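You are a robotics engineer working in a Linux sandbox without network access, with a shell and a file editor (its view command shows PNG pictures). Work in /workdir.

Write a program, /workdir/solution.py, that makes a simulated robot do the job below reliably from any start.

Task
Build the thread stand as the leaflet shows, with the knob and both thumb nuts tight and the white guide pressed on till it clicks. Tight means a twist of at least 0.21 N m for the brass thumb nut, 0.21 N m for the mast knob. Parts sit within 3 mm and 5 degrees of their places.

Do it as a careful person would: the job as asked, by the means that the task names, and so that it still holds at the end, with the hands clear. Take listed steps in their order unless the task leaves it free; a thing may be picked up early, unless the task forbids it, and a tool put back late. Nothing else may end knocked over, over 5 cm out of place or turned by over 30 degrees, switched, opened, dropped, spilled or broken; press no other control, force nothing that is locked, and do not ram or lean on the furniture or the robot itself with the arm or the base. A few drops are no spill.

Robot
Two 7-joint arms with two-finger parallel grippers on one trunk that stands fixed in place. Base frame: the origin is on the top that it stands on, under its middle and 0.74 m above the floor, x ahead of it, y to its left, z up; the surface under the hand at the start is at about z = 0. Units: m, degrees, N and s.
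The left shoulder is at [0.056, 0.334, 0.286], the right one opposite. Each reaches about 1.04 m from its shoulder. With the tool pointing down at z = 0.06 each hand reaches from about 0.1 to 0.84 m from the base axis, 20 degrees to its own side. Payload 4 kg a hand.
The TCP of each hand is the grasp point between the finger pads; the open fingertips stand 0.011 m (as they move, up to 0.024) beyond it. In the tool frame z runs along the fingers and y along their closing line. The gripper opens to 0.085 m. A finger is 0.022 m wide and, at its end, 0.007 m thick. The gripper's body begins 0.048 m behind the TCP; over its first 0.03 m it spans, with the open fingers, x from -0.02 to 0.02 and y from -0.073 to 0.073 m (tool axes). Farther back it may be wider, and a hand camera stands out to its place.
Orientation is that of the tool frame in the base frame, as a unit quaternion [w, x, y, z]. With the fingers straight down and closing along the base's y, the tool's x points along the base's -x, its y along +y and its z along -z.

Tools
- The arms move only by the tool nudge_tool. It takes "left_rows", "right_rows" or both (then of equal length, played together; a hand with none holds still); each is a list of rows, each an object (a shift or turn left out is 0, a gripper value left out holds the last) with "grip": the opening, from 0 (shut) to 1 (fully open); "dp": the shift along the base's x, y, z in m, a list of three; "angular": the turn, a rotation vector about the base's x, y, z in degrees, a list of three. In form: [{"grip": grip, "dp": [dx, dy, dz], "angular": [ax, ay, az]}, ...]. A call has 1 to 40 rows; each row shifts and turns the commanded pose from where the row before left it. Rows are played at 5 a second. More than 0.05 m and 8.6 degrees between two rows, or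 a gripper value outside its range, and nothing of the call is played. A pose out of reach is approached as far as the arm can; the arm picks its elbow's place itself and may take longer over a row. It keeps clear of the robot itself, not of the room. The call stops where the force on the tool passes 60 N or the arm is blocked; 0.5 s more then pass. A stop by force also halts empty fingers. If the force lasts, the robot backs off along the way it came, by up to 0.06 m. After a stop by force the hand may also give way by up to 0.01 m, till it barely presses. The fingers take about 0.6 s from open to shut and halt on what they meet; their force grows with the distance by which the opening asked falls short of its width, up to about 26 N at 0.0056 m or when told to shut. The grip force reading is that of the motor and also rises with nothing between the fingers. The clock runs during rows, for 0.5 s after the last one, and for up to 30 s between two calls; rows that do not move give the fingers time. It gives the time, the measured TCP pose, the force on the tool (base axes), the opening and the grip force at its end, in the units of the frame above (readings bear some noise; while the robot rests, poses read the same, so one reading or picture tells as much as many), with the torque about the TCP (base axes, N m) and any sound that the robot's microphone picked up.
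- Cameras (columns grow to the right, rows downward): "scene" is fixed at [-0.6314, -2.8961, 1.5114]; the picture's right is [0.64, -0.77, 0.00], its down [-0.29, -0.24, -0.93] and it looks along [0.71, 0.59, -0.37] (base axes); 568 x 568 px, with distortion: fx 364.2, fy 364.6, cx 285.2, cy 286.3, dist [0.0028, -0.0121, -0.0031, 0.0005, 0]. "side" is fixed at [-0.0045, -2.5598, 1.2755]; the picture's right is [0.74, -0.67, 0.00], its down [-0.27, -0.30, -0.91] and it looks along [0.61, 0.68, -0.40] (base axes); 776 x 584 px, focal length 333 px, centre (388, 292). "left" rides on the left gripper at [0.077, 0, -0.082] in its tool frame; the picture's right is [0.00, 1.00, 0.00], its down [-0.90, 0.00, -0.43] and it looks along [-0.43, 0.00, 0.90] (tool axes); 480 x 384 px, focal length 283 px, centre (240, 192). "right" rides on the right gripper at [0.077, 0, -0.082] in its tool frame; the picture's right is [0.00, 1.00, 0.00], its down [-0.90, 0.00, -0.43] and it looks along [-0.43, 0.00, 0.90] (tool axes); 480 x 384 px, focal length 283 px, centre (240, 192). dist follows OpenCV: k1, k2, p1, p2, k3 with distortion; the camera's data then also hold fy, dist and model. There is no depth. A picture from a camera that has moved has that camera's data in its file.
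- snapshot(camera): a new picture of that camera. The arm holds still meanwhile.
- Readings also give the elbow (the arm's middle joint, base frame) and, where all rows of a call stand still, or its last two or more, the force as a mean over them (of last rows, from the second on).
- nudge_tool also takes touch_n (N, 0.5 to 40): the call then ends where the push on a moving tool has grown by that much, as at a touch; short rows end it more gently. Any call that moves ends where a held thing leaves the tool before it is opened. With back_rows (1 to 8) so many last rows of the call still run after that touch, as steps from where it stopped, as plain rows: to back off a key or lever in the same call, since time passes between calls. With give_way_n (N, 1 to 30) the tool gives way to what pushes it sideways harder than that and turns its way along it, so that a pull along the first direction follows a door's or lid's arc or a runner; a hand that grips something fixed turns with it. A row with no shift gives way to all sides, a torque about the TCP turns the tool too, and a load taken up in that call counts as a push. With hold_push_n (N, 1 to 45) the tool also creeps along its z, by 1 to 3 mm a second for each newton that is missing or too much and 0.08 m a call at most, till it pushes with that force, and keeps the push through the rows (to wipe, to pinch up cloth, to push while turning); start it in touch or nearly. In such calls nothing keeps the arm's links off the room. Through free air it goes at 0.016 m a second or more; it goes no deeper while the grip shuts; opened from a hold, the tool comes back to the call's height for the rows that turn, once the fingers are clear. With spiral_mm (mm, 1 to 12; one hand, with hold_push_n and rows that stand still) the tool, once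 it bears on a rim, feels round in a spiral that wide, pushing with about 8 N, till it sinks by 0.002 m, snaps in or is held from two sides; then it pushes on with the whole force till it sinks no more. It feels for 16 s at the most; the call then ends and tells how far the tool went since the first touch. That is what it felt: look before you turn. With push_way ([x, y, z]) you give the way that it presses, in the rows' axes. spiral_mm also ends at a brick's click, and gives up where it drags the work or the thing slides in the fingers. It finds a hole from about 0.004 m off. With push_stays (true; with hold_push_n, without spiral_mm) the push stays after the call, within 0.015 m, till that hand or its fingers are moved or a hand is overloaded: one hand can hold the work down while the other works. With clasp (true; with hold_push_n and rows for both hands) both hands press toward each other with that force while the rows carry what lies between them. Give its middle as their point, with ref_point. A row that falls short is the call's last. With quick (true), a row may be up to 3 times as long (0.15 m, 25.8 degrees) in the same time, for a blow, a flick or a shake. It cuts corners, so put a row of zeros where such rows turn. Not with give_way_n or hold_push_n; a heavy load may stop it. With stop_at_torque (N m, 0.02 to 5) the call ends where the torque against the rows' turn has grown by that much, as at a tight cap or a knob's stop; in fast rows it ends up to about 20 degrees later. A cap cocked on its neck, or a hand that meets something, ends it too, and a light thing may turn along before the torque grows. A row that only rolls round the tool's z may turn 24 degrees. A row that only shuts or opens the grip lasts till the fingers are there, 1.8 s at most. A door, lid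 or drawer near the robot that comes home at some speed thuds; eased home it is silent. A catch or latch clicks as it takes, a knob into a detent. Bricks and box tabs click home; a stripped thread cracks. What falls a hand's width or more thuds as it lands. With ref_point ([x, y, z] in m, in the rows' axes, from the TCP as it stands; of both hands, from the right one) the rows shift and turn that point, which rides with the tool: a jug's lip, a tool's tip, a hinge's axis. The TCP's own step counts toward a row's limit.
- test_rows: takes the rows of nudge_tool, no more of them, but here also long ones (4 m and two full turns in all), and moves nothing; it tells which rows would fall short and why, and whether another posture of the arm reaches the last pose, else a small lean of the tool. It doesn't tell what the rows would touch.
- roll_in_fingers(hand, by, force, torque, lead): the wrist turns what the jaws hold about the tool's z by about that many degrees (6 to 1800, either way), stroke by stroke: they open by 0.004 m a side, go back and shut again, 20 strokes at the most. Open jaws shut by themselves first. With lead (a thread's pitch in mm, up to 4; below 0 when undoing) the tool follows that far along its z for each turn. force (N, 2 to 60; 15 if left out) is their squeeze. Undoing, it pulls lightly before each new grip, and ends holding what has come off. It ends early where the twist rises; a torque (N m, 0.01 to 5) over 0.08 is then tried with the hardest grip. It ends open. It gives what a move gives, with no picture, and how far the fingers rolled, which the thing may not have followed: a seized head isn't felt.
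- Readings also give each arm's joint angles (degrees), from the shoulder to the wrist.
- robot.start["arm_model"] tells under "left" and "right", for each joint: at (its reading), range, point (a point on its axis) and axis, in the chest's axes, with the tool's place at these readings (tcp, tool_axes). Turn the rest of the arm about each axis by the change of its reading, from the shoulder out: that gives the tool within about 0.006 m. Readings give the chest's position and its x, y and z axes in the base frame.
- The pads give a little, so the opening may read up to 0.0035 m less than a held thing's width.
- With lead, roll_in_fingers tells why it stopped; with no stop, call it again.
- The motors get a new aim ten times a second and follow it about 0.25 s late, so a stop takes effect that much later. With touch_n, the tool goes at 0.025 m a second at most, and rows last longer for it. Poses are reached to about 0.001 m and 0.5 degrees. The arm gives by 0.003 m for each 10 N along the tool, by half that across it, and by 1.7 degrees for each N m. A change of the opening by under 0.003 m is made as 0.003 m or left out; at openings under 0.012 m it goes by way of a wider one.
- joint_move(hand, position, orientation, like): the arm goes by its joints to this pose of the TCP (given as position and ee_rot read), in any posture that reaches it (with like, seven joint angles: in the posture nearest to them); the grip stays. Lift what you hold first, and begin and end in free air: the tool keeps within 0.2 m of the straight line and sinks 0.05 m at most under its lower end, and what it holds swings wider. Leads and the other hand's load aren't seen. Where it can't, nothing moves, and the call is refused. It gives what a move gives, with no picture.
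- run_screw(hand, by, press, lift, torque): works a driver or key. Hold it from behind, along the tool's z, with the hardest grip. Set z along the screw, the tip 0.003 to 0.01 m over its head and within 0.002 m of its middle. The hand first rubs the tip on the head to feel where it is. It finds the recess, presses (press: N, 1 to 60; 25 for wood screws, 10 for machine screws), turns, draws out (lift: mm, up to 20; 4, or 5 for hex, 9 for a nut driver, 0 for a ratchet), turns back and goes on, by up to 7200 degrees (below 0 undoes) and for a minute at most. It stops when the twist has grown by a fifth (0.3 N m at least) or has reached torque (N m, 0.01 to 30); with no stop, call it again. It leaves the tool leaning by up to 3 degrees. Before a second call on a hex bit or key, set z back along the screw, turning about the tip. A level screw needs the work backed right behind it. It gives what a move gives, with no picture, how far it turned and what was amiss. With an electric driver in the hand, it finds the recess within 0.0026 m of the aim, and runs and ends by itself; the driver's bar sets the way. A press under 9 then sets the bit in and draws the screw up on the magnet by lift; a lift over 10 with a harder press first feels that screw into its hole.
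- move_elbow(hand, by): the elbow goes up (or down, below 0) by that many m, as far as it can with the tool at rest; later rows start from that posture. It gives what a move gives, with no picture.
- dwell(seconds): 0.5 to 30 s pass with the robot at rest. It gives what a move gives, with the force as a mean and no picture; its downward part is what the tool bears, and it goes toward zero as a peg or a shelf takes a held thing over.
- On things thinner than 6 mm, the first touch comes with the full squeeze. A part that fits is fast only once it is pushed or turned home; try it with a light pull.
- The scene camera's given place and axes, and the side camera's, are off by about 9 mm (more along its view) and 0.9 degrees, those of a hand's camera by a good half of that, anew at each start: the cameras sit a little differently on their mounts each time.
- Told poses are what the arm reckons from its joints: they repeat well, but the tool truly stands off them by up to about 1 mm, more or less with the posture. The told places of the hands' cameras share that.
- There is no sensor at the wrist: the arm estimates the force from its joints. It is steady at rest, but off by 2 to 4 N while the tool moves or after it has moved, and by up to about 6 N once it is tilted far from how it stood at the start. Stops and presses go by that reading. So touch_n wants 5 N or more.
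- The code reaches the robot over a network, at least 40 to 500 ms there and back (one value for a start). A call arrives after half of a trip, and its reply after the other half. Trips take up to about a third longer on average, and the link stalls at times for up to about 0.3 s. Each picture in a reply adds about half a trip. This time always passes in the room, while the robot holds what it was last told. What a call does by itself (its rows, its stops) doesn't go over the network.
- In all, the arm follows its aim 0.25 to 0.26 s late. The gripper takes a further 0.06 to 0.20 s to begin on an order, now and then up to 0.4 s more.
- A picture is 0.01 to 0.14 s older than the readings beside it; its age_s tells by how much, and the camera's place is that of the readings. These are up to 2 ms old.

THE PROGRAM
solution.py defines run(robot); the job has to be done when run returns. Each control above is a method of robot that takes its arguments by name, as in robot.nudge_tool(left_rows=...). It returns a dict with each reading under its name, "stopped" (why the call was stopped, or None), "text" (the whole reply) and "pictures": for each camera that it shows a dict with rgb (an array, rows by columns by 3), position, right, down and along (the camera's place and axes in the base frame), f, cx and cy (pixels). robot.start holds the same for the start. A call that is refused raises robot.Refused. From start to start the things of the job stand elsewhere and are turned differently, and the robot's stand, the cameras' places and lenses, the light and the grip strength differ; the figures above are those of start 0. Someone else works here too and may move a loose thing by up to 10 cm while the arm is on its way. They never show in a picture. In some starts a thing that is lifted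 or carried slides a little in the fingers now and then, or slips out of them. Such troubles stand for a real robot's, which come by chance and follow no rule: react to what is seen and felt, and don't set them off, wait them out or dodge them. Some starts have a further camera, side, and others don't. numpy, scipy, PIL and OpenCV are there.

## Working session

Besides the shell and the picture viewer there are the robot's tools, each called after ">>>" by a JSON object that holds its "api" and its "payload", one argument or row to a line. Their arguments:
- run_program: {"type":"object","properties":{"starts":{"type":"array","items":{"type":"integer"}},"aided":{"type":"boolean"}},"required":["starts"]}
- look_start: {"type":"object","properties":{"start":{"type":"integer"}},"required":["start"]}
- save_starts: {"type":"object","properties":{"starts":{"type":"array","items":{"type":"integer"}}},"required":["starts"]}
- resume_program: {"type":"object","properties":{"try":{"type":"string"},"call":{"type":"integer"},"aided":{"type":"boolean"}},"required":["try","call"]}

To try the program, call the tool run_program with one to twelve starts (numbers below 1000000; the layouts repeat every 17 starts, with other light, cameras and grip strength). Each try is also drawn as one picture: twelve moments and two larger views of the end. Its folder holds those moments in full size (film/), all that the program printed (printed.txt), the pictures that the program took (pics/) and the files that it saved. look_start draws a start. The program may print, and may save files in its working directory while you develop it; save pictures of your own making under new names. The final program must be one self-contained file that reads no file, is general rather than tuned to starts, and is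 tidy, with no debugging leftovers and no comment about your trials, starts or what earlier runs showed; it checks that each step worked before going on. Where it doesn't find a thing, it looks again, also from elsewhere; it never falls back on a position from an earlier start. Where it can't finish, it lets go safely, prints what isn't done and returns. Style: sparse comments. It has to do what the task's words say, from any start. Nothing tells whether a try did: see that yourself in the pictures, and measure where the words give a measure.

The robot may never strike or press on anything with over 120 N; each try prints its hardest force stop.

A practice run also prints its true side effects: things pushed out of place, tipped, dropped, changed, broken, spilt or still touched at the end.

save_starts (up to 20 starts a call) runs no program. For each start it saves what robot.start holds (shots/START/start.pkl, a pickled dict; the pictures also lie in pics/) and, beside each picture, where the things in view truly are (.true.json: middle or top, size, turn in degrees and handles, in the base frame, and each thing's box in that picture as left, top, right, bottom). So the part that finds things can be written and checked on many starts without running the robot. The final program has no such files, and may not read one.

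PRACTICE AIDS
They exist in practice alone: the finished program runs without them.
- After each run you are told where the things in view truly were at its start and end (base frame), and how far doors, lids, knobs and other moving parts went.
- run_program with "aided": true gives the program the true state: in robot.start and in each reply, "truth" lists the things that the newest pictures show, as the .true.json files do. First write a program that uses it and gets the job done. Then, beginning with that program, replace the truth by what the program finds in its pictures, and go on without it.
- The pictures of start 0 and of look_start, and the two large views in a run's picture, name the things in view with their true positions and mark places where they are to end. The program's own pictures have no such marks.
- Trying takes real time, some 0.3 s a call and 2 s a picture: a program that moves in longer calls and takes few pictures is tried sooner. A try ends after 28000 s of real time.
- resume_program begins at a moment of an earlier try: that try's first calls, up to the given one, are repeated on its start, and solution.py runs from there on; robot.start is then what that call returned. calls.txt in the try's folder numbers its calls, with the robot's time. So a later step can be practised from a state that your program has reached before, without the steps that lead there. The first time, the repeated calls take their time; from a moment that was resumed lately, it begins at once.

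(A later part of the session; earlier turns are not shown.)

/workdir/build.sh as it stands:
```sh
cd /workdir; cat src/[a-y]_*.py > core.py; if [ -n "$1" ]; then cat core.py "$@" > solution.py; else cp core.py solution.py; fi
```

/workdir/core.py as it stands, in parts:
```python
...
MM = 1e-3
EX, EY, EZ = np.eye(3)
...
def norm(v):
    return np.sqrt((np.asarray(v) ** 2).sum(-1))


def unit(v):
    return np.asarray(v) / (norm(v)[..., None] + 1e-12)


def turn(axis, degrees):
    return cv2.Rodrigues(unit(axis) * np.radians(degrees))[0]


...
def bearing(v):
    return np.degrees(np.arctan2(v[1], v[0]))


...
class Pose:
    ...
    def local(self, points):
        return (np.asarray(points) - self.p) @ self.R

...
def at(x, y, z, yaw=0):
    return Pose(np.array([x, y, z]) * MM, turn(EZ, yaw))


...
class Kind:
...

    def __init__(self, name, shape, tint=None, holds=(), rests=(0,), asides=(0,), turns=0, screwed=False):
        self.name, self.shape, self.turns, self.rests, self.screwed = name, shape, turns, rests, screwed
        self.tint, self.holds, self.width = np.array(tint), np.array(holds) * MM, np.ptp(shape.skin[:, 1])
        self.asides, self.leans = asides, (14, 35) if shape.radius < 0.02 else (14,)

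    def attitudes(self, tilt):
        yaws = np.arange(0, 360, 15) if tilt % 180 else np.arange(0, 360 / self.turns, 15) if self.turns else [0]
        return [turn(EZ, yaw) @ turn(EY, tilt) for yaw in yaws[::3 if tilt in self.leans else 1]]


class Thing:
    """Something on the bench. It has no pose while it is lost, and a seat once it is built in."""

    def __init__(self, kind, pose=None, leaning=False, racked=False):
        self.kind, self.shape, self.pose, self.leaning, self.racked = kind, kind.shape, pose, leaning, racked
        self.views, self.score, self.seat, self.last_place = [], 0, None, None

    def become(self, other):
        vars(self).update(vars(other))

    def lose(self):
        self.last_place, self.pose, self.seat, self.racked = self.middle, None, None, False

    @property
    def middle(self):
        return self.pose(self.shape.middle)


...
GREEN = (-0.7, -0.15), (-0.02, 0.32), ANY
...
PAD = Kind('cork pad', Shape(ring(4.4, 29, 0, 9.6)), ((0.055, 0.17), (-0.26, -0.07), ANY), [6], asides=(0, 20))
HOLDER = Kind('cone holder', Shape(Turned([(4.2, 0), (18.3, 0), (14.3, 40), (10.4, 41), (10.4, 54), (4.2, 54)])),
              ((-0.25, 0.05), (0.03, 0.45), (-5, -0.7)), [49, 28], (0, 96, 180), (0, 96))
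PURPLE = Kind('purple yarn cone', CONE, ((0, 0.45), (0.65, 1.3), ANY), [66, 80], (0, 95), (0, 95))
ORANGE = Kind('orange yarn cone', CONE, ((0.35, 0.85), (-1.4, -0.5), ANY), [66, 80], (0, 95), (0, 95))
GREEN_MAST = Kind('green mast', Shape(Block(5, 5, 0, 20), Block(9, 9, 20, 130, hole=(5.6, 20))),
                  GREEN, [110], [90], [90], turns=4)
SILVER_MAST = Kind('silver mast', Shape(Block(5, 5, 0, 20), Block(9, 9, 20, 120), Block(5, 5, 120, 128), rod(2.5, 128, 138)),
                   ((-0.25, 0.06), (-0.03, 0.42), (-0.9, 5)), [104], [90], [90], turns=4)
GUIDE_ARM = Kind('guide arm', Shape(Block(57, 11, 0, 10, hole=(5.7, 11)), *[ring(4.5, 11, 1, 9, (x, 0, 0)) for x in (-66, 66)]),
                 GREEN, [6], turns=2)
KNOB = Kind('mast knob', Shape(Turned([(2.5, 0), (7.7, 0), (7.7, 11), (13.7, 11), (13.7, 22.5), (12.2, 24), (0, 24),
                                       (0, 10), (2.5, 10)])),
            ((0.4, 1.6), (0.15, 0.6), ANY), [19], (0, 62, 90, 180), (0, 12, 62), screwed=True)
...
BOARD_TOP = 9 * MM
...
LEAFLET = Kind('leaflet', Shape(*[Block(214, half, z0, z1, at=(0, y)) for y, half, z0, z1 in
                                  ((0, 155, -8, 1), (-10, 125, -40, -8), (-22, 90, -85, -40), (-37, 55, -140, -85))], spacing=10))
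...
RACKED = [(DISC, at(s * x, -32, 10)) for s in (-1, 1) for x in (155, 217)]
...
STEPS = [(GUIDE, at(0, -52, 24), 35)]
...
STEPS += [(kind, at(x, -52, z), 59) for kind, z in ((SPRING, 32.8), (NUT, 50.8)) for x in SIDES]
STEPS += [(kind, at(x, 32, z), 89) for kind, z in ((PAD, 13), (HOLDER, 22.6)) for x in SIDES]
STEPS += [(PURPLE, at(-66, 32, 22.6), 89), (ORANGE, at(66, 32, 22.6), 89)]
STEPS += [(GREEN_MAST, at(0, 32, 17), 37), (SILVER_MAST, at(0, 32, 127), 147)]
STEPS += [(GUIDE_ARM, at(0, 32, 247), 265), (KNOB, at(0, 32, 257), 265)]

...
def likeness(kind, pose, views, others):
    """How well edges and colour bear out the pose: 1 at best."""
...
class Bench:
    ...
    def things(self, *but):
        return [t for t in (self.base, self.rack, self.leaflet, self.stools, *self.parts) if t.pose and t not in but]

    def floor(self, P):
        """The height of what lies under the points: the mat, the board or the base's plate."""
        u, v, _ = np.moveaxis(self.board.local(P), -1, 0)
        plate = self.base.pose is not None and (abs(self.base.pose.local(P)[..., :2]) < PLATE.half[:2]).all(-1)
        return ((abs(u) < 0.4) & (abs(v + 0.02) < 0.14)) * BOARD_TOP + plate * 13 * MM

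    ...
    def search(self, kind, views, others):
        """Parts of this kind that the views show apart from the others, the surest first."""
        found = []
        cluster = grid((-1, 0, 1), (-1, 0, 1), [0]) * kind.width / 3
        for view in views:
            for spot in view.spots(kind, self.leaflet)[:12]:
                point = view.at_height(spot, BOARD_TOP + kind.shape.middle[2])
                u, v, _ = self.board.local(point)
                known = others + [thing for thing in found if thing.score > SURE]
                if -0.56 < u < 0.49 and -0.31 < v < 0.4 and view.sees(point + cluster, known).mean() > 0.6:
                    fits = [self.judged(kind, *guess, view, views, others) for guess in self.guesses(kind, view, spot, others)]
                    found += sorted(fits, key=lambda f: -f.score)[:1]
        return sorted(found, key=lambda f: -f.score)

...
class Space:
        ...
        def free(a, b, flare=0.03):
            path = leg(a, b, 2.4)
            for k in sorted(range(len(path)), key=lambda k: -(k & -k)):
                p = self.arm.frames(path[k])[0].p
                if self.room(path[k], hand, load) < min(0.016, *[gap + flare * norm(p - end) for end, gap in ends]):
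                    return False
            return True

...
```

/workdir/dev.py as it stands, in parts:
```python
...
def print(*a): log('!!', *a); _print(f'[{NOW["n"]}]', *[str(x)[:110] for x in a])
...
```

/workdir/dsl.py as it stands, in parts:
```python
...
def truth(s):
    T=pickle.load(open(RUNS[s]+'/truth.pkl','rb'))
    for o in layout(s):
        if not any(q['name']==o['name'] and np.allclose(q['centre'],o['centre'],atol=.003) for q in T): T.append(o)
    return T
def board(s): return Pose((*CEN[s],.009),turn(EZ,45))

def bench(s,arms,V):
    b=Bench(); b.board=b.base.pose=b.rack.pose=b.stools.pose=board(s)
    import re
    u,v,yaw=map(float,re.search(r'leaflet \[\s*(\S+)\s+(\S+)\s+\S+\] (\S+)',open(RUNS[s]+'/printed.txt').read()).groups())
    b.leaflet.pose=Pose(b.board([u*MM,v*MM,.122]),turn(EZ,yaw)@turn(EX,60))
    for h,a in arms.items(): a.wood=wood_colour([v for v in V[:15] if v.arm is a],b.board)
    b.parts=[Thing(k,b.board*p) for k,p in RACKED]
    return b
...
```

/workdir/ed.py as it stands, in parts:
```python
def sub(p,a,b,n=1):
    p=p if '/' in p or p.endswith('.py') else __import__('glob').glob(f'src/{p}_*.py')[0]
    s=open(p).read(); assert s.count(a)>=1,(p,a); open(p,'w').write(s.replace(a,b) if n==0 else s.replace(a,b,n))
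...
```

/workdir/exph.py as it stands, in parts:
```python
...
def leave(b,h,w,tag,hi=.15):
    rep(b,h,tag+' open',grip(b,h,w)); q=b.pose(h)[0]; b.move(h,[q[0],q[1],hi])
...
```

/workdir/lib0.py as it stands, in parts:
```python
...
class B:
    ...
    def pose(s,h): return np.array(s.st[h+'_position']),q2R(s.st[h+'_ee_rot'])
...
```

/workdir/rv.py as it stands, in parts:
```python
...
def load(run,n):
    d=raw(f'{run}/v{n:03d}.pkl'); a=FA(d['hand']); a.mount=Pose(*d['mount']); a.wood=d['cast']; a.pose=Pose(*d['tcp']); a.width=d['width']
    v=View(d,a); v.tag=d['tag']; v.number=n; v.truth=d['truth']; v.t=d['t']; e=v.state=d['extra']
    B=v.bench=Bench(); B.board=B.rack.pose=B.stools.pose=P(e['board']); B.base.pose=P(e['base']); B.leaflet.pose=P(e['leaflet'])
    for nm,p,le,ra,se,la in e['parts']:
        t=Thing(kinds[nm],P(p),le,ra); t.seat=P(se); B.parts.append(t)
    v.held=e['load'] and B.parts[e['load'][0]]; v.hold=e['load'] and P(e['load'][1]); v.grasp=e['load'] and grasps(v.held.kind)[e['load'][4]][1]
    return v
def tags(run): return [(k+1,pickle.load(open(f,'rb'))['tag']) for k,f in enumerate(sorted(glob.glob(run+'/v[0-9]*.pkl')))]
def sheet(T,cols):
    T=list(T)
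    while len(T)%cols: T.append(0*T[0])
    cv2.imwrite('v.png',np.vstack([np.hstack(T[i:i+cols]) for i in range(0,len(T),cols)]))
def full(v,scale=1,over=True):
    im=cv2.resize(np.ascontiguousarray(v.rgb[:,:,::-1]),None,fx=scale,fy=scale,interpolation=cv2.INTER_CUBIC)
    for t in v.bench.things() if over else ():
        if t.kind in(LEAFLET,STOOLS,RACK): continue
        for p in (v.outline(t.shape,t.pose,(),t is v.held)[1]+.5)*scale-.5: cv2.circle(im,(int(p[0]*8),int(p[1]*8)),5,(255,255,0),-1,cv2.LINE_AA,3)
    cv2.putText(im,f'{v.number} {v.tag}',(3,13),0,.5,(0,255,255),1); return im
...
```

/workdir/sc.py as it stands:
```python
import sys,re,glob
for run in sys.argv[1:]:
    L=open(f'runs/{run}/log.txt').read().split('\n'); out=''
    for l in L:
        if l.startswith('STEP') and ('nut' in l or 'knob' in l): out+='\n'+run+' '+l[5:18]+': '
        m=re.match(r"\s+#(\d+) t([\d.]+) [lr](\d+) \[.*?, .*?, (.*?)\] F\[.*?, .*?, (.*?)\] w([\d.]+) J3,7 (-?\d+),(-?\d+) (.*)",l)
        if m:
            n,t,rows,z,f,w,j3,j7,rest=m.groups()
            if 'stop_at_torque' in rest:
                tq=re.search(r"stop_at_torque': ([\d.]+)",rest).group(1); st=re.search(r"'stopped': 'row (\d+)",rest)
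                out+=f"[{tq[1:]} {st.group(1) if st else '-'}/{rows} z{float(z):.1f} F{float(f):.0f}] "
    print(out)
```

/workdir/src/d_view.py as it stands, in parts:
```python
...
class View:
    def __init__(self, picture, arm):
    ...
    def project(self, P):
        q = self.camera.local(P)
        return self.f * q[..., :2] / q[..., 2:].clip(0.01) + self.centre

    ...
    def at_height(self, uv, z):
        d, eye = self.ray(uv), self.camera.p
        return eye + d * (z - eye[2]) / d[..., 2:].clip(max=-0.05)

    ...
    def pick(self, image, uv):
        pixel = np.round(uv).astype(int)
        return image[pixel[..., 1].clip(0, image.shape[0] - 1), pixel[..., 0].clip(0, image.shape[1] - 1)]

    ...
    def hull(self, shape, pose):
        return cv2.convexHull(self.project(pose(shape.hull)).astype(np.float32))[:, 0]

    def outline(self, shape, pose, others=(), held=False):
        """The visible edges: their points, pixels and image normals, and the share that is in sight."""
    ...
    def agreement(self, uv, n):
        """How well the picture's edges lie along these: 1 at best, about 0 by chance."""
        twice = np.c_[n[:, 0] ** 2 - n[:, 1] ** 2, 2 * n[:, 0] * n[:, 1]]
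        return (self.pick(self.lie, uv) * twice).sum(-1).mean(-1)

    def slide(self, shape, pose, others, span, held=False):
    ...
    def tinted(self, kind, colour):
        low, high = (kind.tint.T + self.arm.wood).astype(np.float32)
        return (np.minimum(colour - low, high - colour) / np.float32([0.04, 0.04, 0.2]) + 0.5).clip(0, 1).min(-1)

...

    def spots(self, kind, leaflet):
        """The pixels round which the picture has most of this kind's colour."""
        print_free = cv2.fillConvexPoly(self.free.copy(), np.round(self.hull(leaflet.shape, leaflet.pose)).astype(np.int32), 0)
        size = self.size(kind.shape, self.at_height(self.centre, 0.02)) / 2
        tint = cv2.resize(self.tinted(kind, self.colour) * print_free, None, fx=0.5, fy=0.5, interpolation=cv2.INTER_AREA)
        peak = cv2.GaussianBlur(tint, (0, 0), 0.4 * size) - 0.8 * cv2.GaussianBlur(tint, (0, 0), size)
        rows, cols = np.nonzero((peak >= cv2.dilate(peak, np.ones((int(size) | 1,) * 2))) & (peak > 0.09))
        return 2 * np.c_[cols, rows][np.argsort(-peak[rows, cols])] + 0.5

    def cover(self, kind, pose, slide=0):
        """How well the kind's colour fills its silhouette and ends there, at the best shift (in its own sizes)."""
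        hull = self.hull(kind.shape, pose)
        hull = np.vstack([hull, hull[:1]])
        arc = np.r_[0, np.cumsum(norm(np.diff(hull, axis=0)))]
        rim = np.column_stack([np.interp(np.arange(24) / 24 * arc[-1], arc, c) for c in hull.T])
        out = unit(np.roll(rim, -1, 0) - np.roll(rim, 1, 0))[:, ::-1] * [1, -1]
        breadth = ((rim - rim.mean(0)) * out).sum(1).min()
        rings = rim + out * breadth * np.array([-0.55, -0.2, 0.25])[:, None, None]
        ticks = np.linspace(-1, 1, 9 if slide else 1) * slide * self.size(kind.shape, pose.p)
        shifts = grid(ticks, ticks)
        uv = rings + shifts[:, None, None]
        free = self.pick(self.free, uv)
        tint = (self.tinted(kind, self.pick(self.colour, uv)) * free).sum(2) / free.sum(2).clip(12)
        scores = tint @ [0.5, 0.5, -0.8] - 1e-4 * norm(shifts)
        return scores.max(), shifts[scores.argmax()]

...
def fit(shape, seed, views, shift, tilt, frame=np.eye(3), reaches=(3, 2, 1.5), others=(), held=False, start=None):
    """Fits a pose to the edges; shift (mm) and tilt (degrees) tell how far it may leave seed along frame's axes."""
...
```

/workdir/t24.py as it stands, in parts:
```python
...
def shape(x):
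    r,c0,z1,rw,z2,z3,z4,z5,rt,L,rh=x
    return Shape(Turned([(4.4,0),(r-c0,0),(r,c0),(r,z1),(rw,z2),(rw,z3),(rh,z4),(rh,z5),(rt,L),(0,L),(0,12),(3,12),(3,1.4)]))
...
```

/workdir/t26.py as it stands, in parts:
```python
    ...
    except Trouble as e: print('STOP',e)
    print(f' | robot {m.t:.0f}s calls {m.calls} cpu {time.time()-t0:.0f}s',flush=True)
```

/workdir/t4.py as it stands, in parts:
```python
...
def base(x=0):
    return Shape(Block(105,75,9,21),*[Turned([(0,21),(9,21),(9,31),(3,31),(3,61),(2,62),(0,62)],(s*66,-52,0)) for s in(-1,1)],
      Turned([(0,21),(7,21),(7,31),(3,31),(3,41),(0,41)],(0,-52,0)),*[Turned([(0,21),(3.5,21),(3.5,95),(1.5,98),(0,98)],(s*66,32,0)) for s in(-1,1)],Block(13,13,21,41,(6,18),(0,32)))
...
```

```bash
cd /workdir; grep -h "heard" runs/017_start*/log.txt | sed 's/.*#\([0-9]*\).*heard/\1/' | cut -c1-60 | tr '\n' ' '; echo; for s in 0 8; do n=$(grep -n "STEP 18" runs/017_start$s/log.txt | cut -d: -f1); sed -n "$((n+12)),$((n+42))p" runs/017_start$s/log.txt | sed 's/F\[[^]]*\]//; s/{.stopped.*/STOP/; s/stop_at_torque/q/' | cut -c1-90; done; grep -h -i "stopped\|rolled" runs/006*/printed.txt | cut -c1-400 | head
```

```text
56': 'snap'} 56': 'snap'} 58': 'snap'} 55': 'snap'} 
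   view 100 #386 hover
 fit_held: [-0.7, -0.0, 0.1] [0.0, 0.5, -0.0] e0.61 true-est [1.2, -0.3, -0.0] tilt 0 
 true_place: [-0.8, -1.5, 0.0] 
   #387 t969.1 l12 [-0.2, 30.7, 296.6]  w27.5 J3,7 60,-109 {'touch_n': 7} STOP
 lower: left 6.2 of 7.5, off [0.3, -0.5] 
   #388 t970.6 l4 [-0.1, 30.6, 296.5]  w27.5 J3,7 60,-109 {'hold_push_n': 5} 
   #389 t971.9 l19 [0.1, 30.7, 296.5]  w27.5 J3,7 56,-96 {'hold_push_n': 5, 'q': 0.3} STOP
   #390 t972.7 l1 [0.1, 30.7, 296.5]  w27.5 J3,7 56,-96  
   #391 t975.9 l6 [0.4, 31.1, 295.4]  w27.5 J3,7 91,-147  
   #392 t981.0 l14 [0.3, 30.7, 295.1]  w27.5 J3,7 -85,87 {'q': 0.27} 
   #393 t986.4 l14 [-0.5, 31.0, 295.5]  w27.5 J3,7 81,-93  
   #394 t991.2 l12 [0.1, 31.4, 294.8]  w27.5 J3,7 -85,92 {'q': 0.27} 
   #395 t996.8 l15 [-0.3, 30.8, 293.6]  w27.9 J3,7 74,-96  
   #396 t1002.9 l12 [0.4, 30.8, 293.9]  w27.9 J3,7 -80,99 {'q': 0.27} 
   #397 t1009.0 l15 [-0.1, 30.6, 292.7]  w27.5 J3,7 77,-98  
   #398 t1013.3 l12 [0.3, 30.8, 292.8]  w27.5 J3,7 -84,96 {'q': 0.27} 
   #399 t1018.8 l15 [-0.2, 30.7, 291.9]  w27.5 J3,7 76,-96  
   #400 t1023.1 l12 [-0.2, 31.3, 291.7]  w27.5 J3,7 -75,101 {'q': 0.27} 
   #401 t1028.9 l15 [0.3, 30.5, 291.4]  w27.9 J3,7 83,-97  
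   #402 t1033.2 l12 [-0.0, 31.5, 291.1]  w27.9 J3,7 -80,94 {'q': 0.27} 
   #403 t1039.0 l15 [0.1, 30.4, 290.4]  w27.5 J3,7 76,-98  
   #404 t1043.4 l12 [0.3, 31.5, 290.0]  w27.5 J3,7 -76,101 {'q': 0.27} 
   #405 t1049.3 l15 [-0.3, 30.8, 289.7]  w27.5 J3,7 79,-99  
   #406 t1054.3 l12 [0.9, 31.5, 289.2]  w27.5 J3,7 -83,95 {'q': 0.27} 
   #407 t1060.2 l15 [-0.4, 30.7, 288.4]  w27.5 J3,7 81,-93  
   #408 t1061.3 l12 [0.6, 31.3, 288.2]  w27.5 J3,7 61,-79 {'q': 0.27} STOP
   #409 t1063.2 l4 [0.2, 31.2, 288.2]  w27.5 J3,7 61,-79  
   #410 t1064.9 l16 [0.0, 31.3, 288.2]  w27.5 J3,7 58,-70 {'q': 0.35} STOP
   #411 t1067.1 l4 [-0.1, 31.3, 288.3]  w27.5 J3,7 58,-69  
   #412 t1072.5 l16 [0.0, 31.5, 288.1]  w27.5 J3,7 45,-30 {'q': 0.35} 
   #413 t1076.7 l9 [0.1, 31.4, 287.6]  w27.5 J3,7 90,-142  
   view 92 #351 hover
 fit_held: [-0.4, 0.5, -0.2] [-0.5, 0.9, -0.0] e0.59 true-est [0.6, -0.9, -1.0] tilt 1 
 true_place: [0.9, 0.5, 0.0] 
   #352 t969.4 l12 [1.0, 33.1, 296.1]  w28.1 J3,7 12,-134 {'touch_n': 7} STOP
 lower: left 5.6 of 7.5, off [0.2, -0.4] 
   #353 t971.2 l4 [1.0, 33.3, 296.1]  w28.1 J3,7 12,-134 {'hold_push_n': 5} 
   #354 t982.9 l21 [1.7, 33.7, 294.6]  w28.1 J3,7 -49,144 {'hold_push_n': 5, 'q': 0.3} 
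   #355 t984.1 l1 [1.7, 33.6, 294.6]  w28.1 J3,7 -49,144  
   #356 t991.2 l17 [1.0, 33.4, 292.8]  w27.6 J3,7 86,-111  
   #357 t996.0 l12 [1.4, 33.4, 292.0]  w27.6 J3,7 -92,86 {'q': 0.27} 
   #358 t1001.6 l14 [0.7, 33.4, 291.8]  w27.6 J3,7 81,-88  
   #359 t1006.0 l11 [1.7, 33.6, 291.3]  w27.6 J3,7 -87,91 {'q': 0.27} 
   #360 t1012.0 l14 [1.2, 33.5, 290.8]  w27.6 J3,7 88,-87  
   #361 t1016.3 l11 [1.2, 33.9, 290.2]  w27.6 J3,7 -85,88 {'q': 0.27} 
   #362 t1022.1 l14 [1.0, 33.6, 290.2]  w27.6 J3,7 86,-89  
   #363 t1026.5 l11 [1.7, 33.3, 289.5]  w27.6 J3,7 -85,89 {'q': 0.27} 
   #364 t1032.6 l14 [0.7, 33.4, 289.3]  w27.6 J3,7 85,-90  
   #365 t1037.0 l11 [1.4, 34.0, 288.3]  w27.6 J3,7 -86,89 {'q': 0.27} 
   #366 t1042.6 l14 [1.1, 33.4, 288.2]  w27.6 J3,7 84,-89  
   #367 t1047.0 l11 [1.3, 33.6, 287.8]  w27.6 J3,7 -86,89 {'q': 0.27} 
   #368 t1053.1 l14 [1.1, 33.4, 287.5]  w27.6 J3,7 84,-89  
   #369 t1057.7 l11 [1.7, 33.3, 287.1]  w27.6 J3,7 -86,89 {'q': 0.27} 
   #370 t1063.7 l14 [1.1, 33.6, 286.2]  w27.6 J3,7 87,-87  
   #371 t1065.7 l11 [2.2, 33.9, 285.9]  w27.6 J3,7 38,-50 {'q': 0.27} STOP
   #372 t1067.9 l4 [2.0, 33.7, 286.0]  w27.6 J3,7 38,-50  
   #373 t1069.7 l16 [1.5, 33.5, 286.0]  w27.6 J3,7 36,-42 {'q': 0.35} STOP
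   #374 t1071.9 l4 [1.5, 33.5, 286.1]  w27.6 J3,7 36,-42  
   #375 t1073.4 l16 [1.7, 33.4, 286.1]  w27.6 J3,7 34,-38 {'q': 0.35} STOP
   #376 t1074.7 l1 [1.5, 33.4, 286.0]  w36.0 J3,7 34,-38  
   #377 t1076.3 l3 [2.2, 33.4, 331.0]  w36.0 J3,7 34,-39  
   view 93 #378 let_go
roll           t=212.3 uvz=[-65.8 -52.6  91.3] F=[-0.4, 1.0, 0.3] T=[-0.31, -0.03, -0.1] w=0.0416 ff=0.1 {'fingers rolled': 720.0, 'strokes': 6}
['fingers rolled: 720.0', 'strokes: 6']
roll           t=271.5 uvz=[-65.9 -52.7  90.3] F=[0.0, 0.7, -0.1] T=[-0.28, 0.12, -0.03] w=0.0416 ff=0.0 {'fingers rolled': 720.0, 'strokes': 6}
['fingers rolled: 720.0', 'strokes: 6']
roll           t=341.4 uvz=[-66.2 -52.5  88.5] F=[-0.7, -0.2, -1.4] T=[-0.23, -0.02, -0.31] w=0.0416 ff=0.0 {'fingers rolled': 696.0, 'strokes': 8}
['fingers rolled: 696.0', 'strokes: 8']
roll           t=408.4 uvz=[-66.6 -52.3  88.9] F=[0.8, 1.1, -0.8] T=[-0.18, 0.4, -0.17] w=0.0411 ff=0.1 {'fingers rolled': 461.0, 'strokes': 8}
['fingers rolled: 461.0', 'strokes: 8']
roll           t=478.2 uvz=[-65.4 -52.1  88.6] F=[-1.6, 0.3, 0.2] T=[-0.01, -0.11, 0.05] w=0.0429 ff=0.0 {'fingers rolled': 520.0, 'strokes': 7}
['fingers rolled: 520.0', 'strokes: 7']
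```

```bash
cd /workdir; export OMP_NUM_THREADS=1; cat > t29.py <<'E'
from rv import *
T=[]
for s in (0,6,8):
    run=f'runs/017_start{s}'; n=len(glob.glob(run+'/v[0-9]*.pkl')); v=load(run,n); B=v.bench
    tb=[o for o in v.truth if 'base' in o['name']]
    print(s,[ (o['name'][:7],np.round(B.board.local(o['centre'])*1e3,1).tolist(),o.get('yaw'),o.get('tilt')) for o in v.truth if any(k in o['name'] for k in('mast','arm','base'))])
    arm=[t for t in B.parts if t.kind is GUIDE_ARM][0]
    for yaw in (0,-4,-8):
        p=fit(arm.shape,B.base.pose*at(0,32,248,yaw),[v],(2,2,1),(1,1,4),others=B.things(arm),reaches=(5,3,2,1.5))
        print('  ',yaw,np.round(B.board.local(p.p)*1e3,1),round(bearing(p.R[:,0])-bearing(B.base.pose.R[:,0]),1),round(likeness(GUIDE_ARM,p,[v],B.things(arm)),2), round(bearing(B.base.pose.R[:,0]),1))
    T.append(full(v,0.9,False))
print(v.truth[0])
sheet(T,3)
E
python3 t29.py
```

```text
0 [('green m', [-0.5, 32.4, 83.0], 42.0, 0), ('silver ', [0.2, 31.7, 197.0], -51.0, 0), ('guide a', [0.2, 31.7, 253.0], 38.0, 0), ('mast kn', [0.2, 31.7, 270.0], 100.0, 0)]
   0 [  0.6  31.4 247.7] -0.6 0.14 45.0
   -4 [ -0.3  31.1 247.9] -6.5 0.7 45.0
   -8 [-2.000e-01  3.110e+01  2.479e+02] -6.5 0.7 45.0
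6 [('green m', [0.4, 32.8, 83.0], 42.0, 0), ('silver ', [0.4, 32.8, 197.0], 39.0, 0), ('guide a', [-0.3, 32.1, 253.0], 39.0, 0)]
   0 [ -0.5  30.9 247.1] -0.5 0.26 45.0
   -4 [-2.000e-01  3.210e+01  2.478e+02] -5.7 0.62 45.0
   -8 [-2.000e-01  3.220e+01  2.478e+02] -5.8 0.6 45.0
8 [('green m', [0.7, 32.2, 83.0], 132.0, 0), ('silver ', [0.7, 32.2, 197.0], 40.0, 0), ('guide a', [0.7, 32.2, 253.0], 40.0, 0), ('mast kn', [0.7, 32.2, 270.0], 149.0, 0)]
   0 [-2.000e-01  3.280e+01  2.479e+02] 1.2 0.14 44.9
   -4 [  0.5  32.  248.7] -5.4 0.65 44.9
   -8 [  0.6  32.  248.9] -5.4 0.66 44.9
{'name': 'cork pad', 'centre': [0.404, 0.068, 0.028], 'size': [0.058, 0.058, 0.01], 'yaw': 148.0, 'tilt': 0, 'foot_top_z': [0.023, 0.033]}
```

View /workdir/v.png

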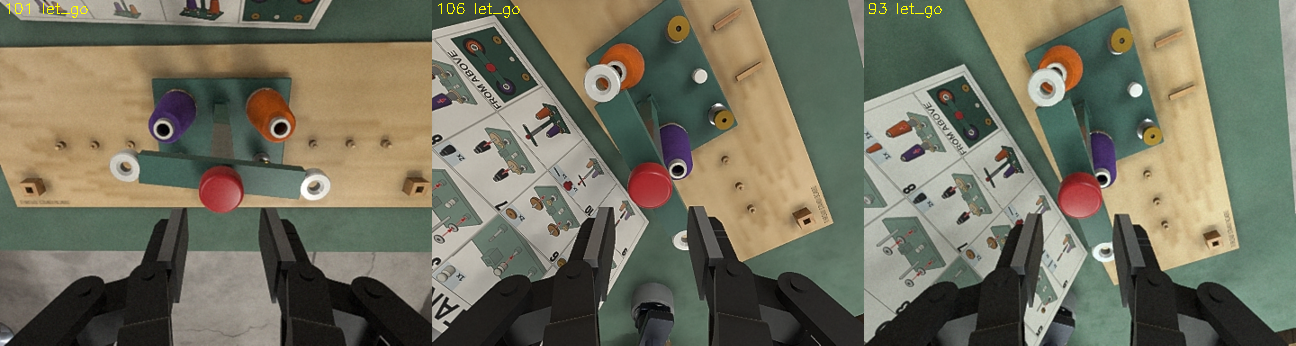

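```bash
cd /workdir; export OMP_NUM_THREADS=1
cat > t30.py <<'E'
from rv import *
import collections
S=collections.defaultdict(list)
for s in (0,3,6,8):
    run=f'runs/017_start{s}'
    for n,tag in tags(run):
        if n<16 or tag not in('look_at','take'): continue
        v=load(run,n); B=v.bench
        for k,(kind,place) in enumerate(RACKED):
            t=B.parts[k]; pose=B.board*place
            if norm(v.camera.p-pose(kind.shape.middle))>0.3: continue
            others=B.things(t)
            if v.outline(kind.shape,pose,others)[3]<0.7: continue
            p=fit(kind.shape,pose,[v],(1.5,1.5,.3),(.7,.7,2),others=others)
            S[kind.name,t.racked].append(likeness(kind,p,[v],others))
for k in sorted(S): print(k,len(S[k]),np.round(np.percentile(S[k],[0,10,50,90,100]),2))
E
python3 t30.py
```

```text
('green mast', False) 2 [0.03 0.04 0.05 0.06 0.07]
('green mast', True) 12 [0.7  0.71 0.76 0.8  0.89]
('guide arm', True) 26 [0.6  0.75 0.81 0.84 0.87]
('silver mast', True) 8 [0.44 0.49 0.54 0.59 0.61]
('tension disc', False) 99 [-0.01  0.05  0.1   0.16  0.22]
('tension disc', True) 65 [0.57 0.75 0.81 0.86 0.89]
('tension spring', False) 36 [0.03 0.05 0.11 0.3  0.37]
('tension spring', True) 52 [0.54 0.61 0.69 0.77 0.81]
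```

```bash
cd /workdir; cat ed.py; cp -r src src_c5; cat > e1.py <<'E'
from ed import *
# --- parts
sub('c','''    def __init__(self, name, shape, tint=None, holds=(), rests=(0,), asides=(0,), turns=0, screwed=False):
        self.name, self.shape, self.turns, self.rests, self.screwed = name, shape, turns, rests, screwed
        self.tint, self.holds, self.width = np.array(tint), np.array(holds) * MM, np.ptp(shape.skin[:, 1])
        self.asides, self.leans = asides, (14, 35) if shape.radius < 0.02 else (14,)

    def attitudes(self, tilt):
        yaws = np.arange(0, 360, 15) if tilt % 180 else np.arange(0, 360 / self.turns, 15) if self.turns else [0]
        return [turn(EZ, yaw) @ turn(EY, tilt) for yaw in yaws[::3 if tilt in self.leans else 1]]
''','''    def __init__(self, name, shape, tint=None, holds=(), rests=(0,), asides=(0,), turns=0, screwed=False):
        self.name, self.shape, self.turns, self.rests, self.screwed = name, shape, turns, rests, screwed
        self.tint, self.holds, self.width = np.array(tint), np.array(holds) * MM, np.ptp(shape.skin[:, 1])
        self.asides, self.leans = asides, () if turns else (14, 35) if shape.radius < 0.02 else (14,)
        self.like_mat = tint is GREEN

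    def attitudes(self, tilt):
        step = 5 if self.turns else 45 if tilt in self.leans else 15
        span = 360 if tilt % 180 else 360 / self.turns if self.turns else step
        return [turn(EZ, yaw) @ turn(EY, tilt) for yaw in np.arange(0, span, step)]
''')
sub('c','''    """Something on the bench. It has no pose while it is lost, and a seat once it is built in."""
''','''    """Something on the bench. It has a seat once it is built in; while it is lost it has no pose, only haunts."""
''')
sub('c','self.views, self.score, self.seat, self.last_place = [], 0, None, None','self.views, self.score, self.seat, self.haunts = [], 0, None, []')
sub('c','''    def lose(self):
        self.last_place, self.pose, self.seat, self.racked = self.middle, None, None, False
''','''    def leave(self):
        self.haunts = self.haunts[-1:] + [Thing(self.kind, self.pose, self.leaning, self.racked)]
        self.racked = False

    def lose(self):
        self.leave()
        self.pose = None
''')
sub('c','''((PAD, 13), (HOLDER, 22.6))''','''((PAD, 13.6), (HOLDER, 23.8))''')
sub('c','''STEPS += [(PURPLE, at(-66, 32, 22.6), 89), (ORANGE, at(66, 32, 22.6), 89)]
STEPS += [(GREEN_MAST, at(0, 32, 17), 37), (SILVER_MAST, at(0, 32, 127), 147)]
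STEPS += [(GUIDE_ARM, at(0, 32, 247), 265), (KNOB, at(0, 32, 257), 265)]''','''STEPS += [(PURPLE, at(-66, 32, 23.8), 89), (ORANGE, at(66, 32, 23.8), 89)]
STEPS += [(GREEN_MAST, at(0, 32, 17.8), 37.5), (SILVER_MAST, at(0, 32, 127.8), 147.8)]
STEPS += [(GUIDE_ARM, at(0, 32, 248), 266), (KNOB, at(0, 32, 258), 265)]''')
# --- view
sub('d','''    def spots(self, kind, leaflet):
        """The pixels round which the picture has most of this kind's colour."""
        print_free = cv2.fillConvexPoly(self.free.copy(), np.round(self.hull(leaflet.shape, leaflet.pose)).astype(np.int32), 0)
        size = self.size(kind.shape, self.at_height(self.centre, 0.02)) / 2
        tint = cv2.resize(self.tinted(kind, self.colour) * print_free, None, fx=0.5, fy=0.5, interpolation=cv2.INTER_AREA)
''','''    def spots(self, kind, bench):
        """The pixels round which the picture has most of this kind's colour; on a ground of that colour, most edges."""
        leaflet = np.round(self.hull(LEAFLET.shape, bench.leaflet.pose)).astype(np.int32)
        tint = self.tinted(kind, self.colour) * cv2.fillConvexPoly(self.free.copy(), leaflet, 0)
        if kind.like_mat:
            ground = bench.floor(self.at_height(np.dstack(np.indices(tint.shape)[::-1]), BOARD_TOP))
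            within = cv2.erode(cv2.medianBlur(tint, 5), np.ones((9, 9)))
            edges = norm(cv2.GaussianBlur(self.lie * within[..., None], (0, 0), 4))
            tint = np.where(ground == BOARD_TOP, tint, 3 * edges)
        size = self.size(kind.shape, self.at_height(self.centre, 0.02)) / 2
        tint = cv2.resize(tint, None, fx=0.5, fy=0.5, interpolation=cv2.INTER_AREA)
''')
sub('f','view.spots(kind, self.leaflet)','view.spots(kind, self)')
E
python3 e1.py; sh build.sh; cat > t31.py <<'E'
from rv import *
import time
run='runs/017_start3'; T=[]
for n in map(int,sys.argv[1:]):
    v=load(run,n); B=v.bench; m=[t for t in B.parts if t.kind is GREEN_MAST][0]; m.pose=None
    t0=time.time(); sp=v.spots(GREEN_MAST,B); F=B.search(GREEN_MAST,[v],B.things()); 
    im=full(v,1,False)
    for k,s in enumerate(sp[:12]): cv2.putText(im,str(k),(int(s[0])-4,int(s[1])+4),0,.5,(0,0,255),2)
    out=[]
    for f in F[:3]:
        P,uv,nn,sh=v.outline(f.shape,f.pose,B.things())
        ax=unit(np.diff(v.project(f.pose([[0,0,0],[0,0,.13]])),axis=0))[0]; cross=abs(nn@ax)>.5
        out.append(f'{np.round(B.board.local(f.middle)[:2]*1e3)} s{f.score:.2f} L{v.agreement(uv[~cross],nn[~cross]):.2f} X{v.agreement(uv[cross],nn[cross]) if cross.any() else 0:.2f} c{v.cover(f.kind,f.pose)[0]:.2f} sh{sh:.1f}')
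    for f in F[:1]:
        for p in v.outline(f.shape,f.pose)[1]: cv2.circle(im,(int(p[0]),int(p[1])),0,(255,255,0),-1)
    print(n,len(sp),f'{time.time()-t0:.0f}s',' | '.join(out)); T.append(im)
sheet(T,3)
E
export OMP_NUM_THREADS=1; python3 t31.py 86 88 89 90 91 94 100 101 103
```

```text
def sub(p,a,b,n=1):
    p=p if '/' in p or p.endswith('.py') else __import__('glob').glob(f'src/{p}_*.py')[0]
    s=open(p).read(); assert s.count(a)>=1,(p,a); open(p,'w').write(s.replace(a,b) if n==0 else s.replace(a,b,n))
def between(p,a,b,new):
    p=p if '/' in p or p.endswith('.py') else __import__('glob').glob(f'src/{p}_*.py')[0]
    s=open(p).read(); i=s.index(a); j=s.index(b,i+1) if b else len(s); open(p,'w').write(s[:i]+new+s[j:])
86 2 1s [ -65. -177.] s0.54 L0.72 X-0.13 c0.50 sh1.0 | [-31. -79.] s0.31 L0.59 X-0.46 c0.39 sh0.8
88 4 1s [ -44. -176.] s0.55 L0.80 X-0.21 c0.51 sh1.0 | [ 192. -173.] s0.28 L0.32 X0.78 c0.33 sh0.7 | [-228. -158.] s0.23 L0.59 X-0.14 c-0.16 sh1.0
89 4 1s [ -38. -167.] s0.51 L0.76 X-0.18 c0.54 sh1.0 | [-241. -166.] s0.39 L0.60 X-0.27 c0.52 sh1.0 | [ 187. -168.] s0.36 L0.61 X-0.08 c0.57 sh0.6
90 3 1s [  -9. -162.] s0.32 L0.68 X-0.38 c0.25 sh1.0 | [ 186. -169.] s0.32 L0.45 X0.08 c0.57 sh0.9 | [  2. -83.] s0.21 L0.66 X-0.29 c-0.33 sh1.0
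91 5 1s [ -38. -170.] s0.47 L0.60 X-0.26 c0.52 sh1.0 | [ 198. -170.] s0.31 L0.25 X0.03 c0.62 sh0.9 | [-202. -170.] s0.29 L0.33 X-0.33 c0.56 sh0.8
94 4 1s [ -20. -168.] s0.39 L0.63 X-0.11 c0.53 sh1.0 | [-48.  -3.] s0.28 L0.35 X-0.03 c0.32 sh0.8 | [  8. -57.] s0.17 L0.26 X0.33 c0.45 sh0.6
100 5 1s [-97. -35.] s0.36 L0.56 X-0.34 c0.60 sh0.6 | [57. 68.] s0.25 L0.34 X0.07 c0.24 sh0.8 | [ 61. -12.] s0.18 L0.19 X-0.01 c0.37 sh0.6
101 3 1s [228. 130.] s0.51 L0.67 X-0.07 c0.53 sh1.0 | [60. 66.] s0.40 L0.45 X0.52 c0.48 sh0.9
103 5 1s [-15.  64.] s0.41 L0.55 X-0.06 c0.56 sh0.8 | [299. 130.] s0.40 L0.59 X-0.14 c0.52 sh1.0 | [217. 128.] s0.36 L0.65 X-0.29 c0.51 sh1.0
```

View /workdir/v.png

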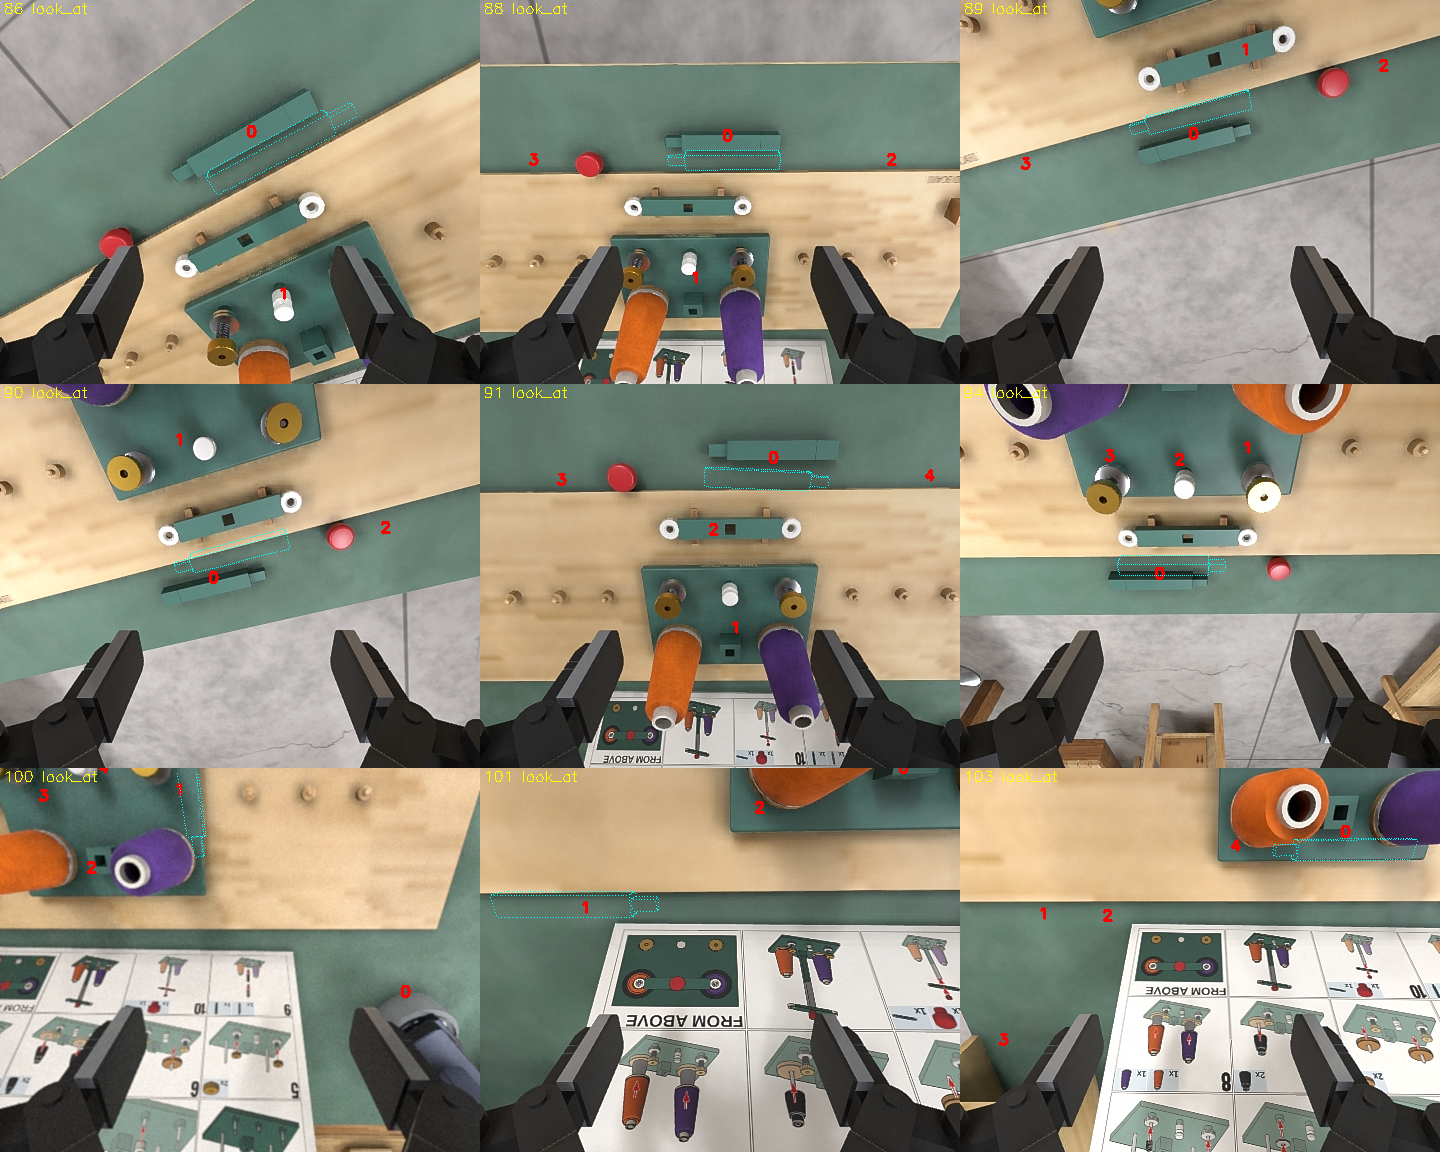

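```bash
cd /workdir; cat > e2.py <<'E'
from ed import *
sub('d','''        """How well the picture's edges lie along these: 1 at best, about 0 by chance."""
        twice = np.c_[n[:, 0] ** 2 - n[:, 1] ** 2, 2 * n[:, 0] * n[:, 1]]
        return (self.pick(self.lie, uv) * twice).sum(-1).mean(-1)
''','''        """How well the picture's edges lie along these: 1 at best, about 0 by chance. Rare directions count more."""
        twice = np.c_[n[:, 0] ** 2 - n[:, 1] ** 2, 2 * n[:, 0] * n[:, 1]]
        weight = 1.1 - twice @ twice.sum(0) / max(1, len(n))
        return (self.pick(self.lie, uv) * twice).sum(-1) @ weight / (weight.sum() + 1e-9)
''')
sub('d','scores = tint @ [0.5, 0.5, -0.8] - 1e-4 * norm(shifts)','scores = tint @ ([0.2, 0.2, 0] if kind.like_mat else [0.5, 0.5, -0.8]) - 1e-3 * norm(shifts)')
E
python3 e2.py; sed -i 's/1e-3 \* norm(shifts)/1e-4 * norm(shifts)/' src/d_view.py; sh build.sh; export OMP_NUM_THREADS=1; python3 t31.py 86 88 89 90 91 94 100 101 103 | cut -c1-110; python3 t30.py
```

```text
86 2 1s [ -39. -200.] s0.68 L0.90 X0.73 c0.40 sh1.0 | [  6. -62.] s0.17 L0.34 X-0.00 c0.36 sh0.8
88 4 1s [ -41. -200.] s0.63 L0.93 X0.59 c0.40 sh1.0 | [ 192. -174.] s0.29 L0.30 X0.49 c0.33 sh0.7 | [-28. -21.
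89 4 1s [ -42. -199.] s0.60 L0.91 X0.48 c0.40 sh1.0 | [-246. -166.] s0.17 L0.56 X-0.32 c0.38 sh0.9 | [ 170. -1
90 3 1s [ -42. -200.] s0.54 L0.90 X0.48 c0.40 sh1.0 | [-23. -29.] s0.31 L0.04 X0.69 c0.30 sh0.7 | [ 168. -170.
91 5 1s [ -41. -199.] s0.60 L0.89 X0.16 c0.40 sh1.0 | [-18. -12.] s0.23 L0.14 X0.20 c0.33 sh0.9 | [ 192. -170.
94 4 2s [ -41. -199.] s0.55 L0.87 X0.52 c0.40 sh1.0 | [-28.  -1.] s0.31 L0.09 X0.93 c0.40 sh0.5 | [42.  3.] s0
100 5 1s [-99. -37.] s0.23 L0.24 X0.34 c0.27 sh0.5 | [-376.  224.] s0.16 L0.18 X0.09 c0.40 sh0.7 | [ 20. -25.]
101 3 1s [60. 66.] s0.35 L0.45 X0.54 c0.30 sh0.9 | [220. 131.] s0.30 L0.68 X-0.17 c0.40 sh1.0
103 5 1s [307. 132.] s0.26 L0.54 X-0.07 c0.40 sh1.0 | [-39.  64.] s0.20 L0.48 X0.12 c0.31 sh0.7 | [97. 50.] s0
('green mast', False) 2 [0.03 0.04 0.08 0.12 0.13]
('green mast', True) 12 [0.6  0.61 0.66 0.72 0.73]
('guide arm', True) 26 [0.52 0.6  0.65 0.69 0.7 ]
('silver mast', True) 8 [0.44 0.49 0.55 0.58 0.59]
('tension disc', False) 99 [-0.01  0.04  0.1   0.15  0.22]
('tension disc', True) 65 [0.52 0.75 0.81 0.86 0.89]
('tension spring', False) 36 [0.03 0.06 0.12 0.3  0.36]
('tension spring', True) 52 [0.54 0.61 0.68 0.75 0.8 ]
```

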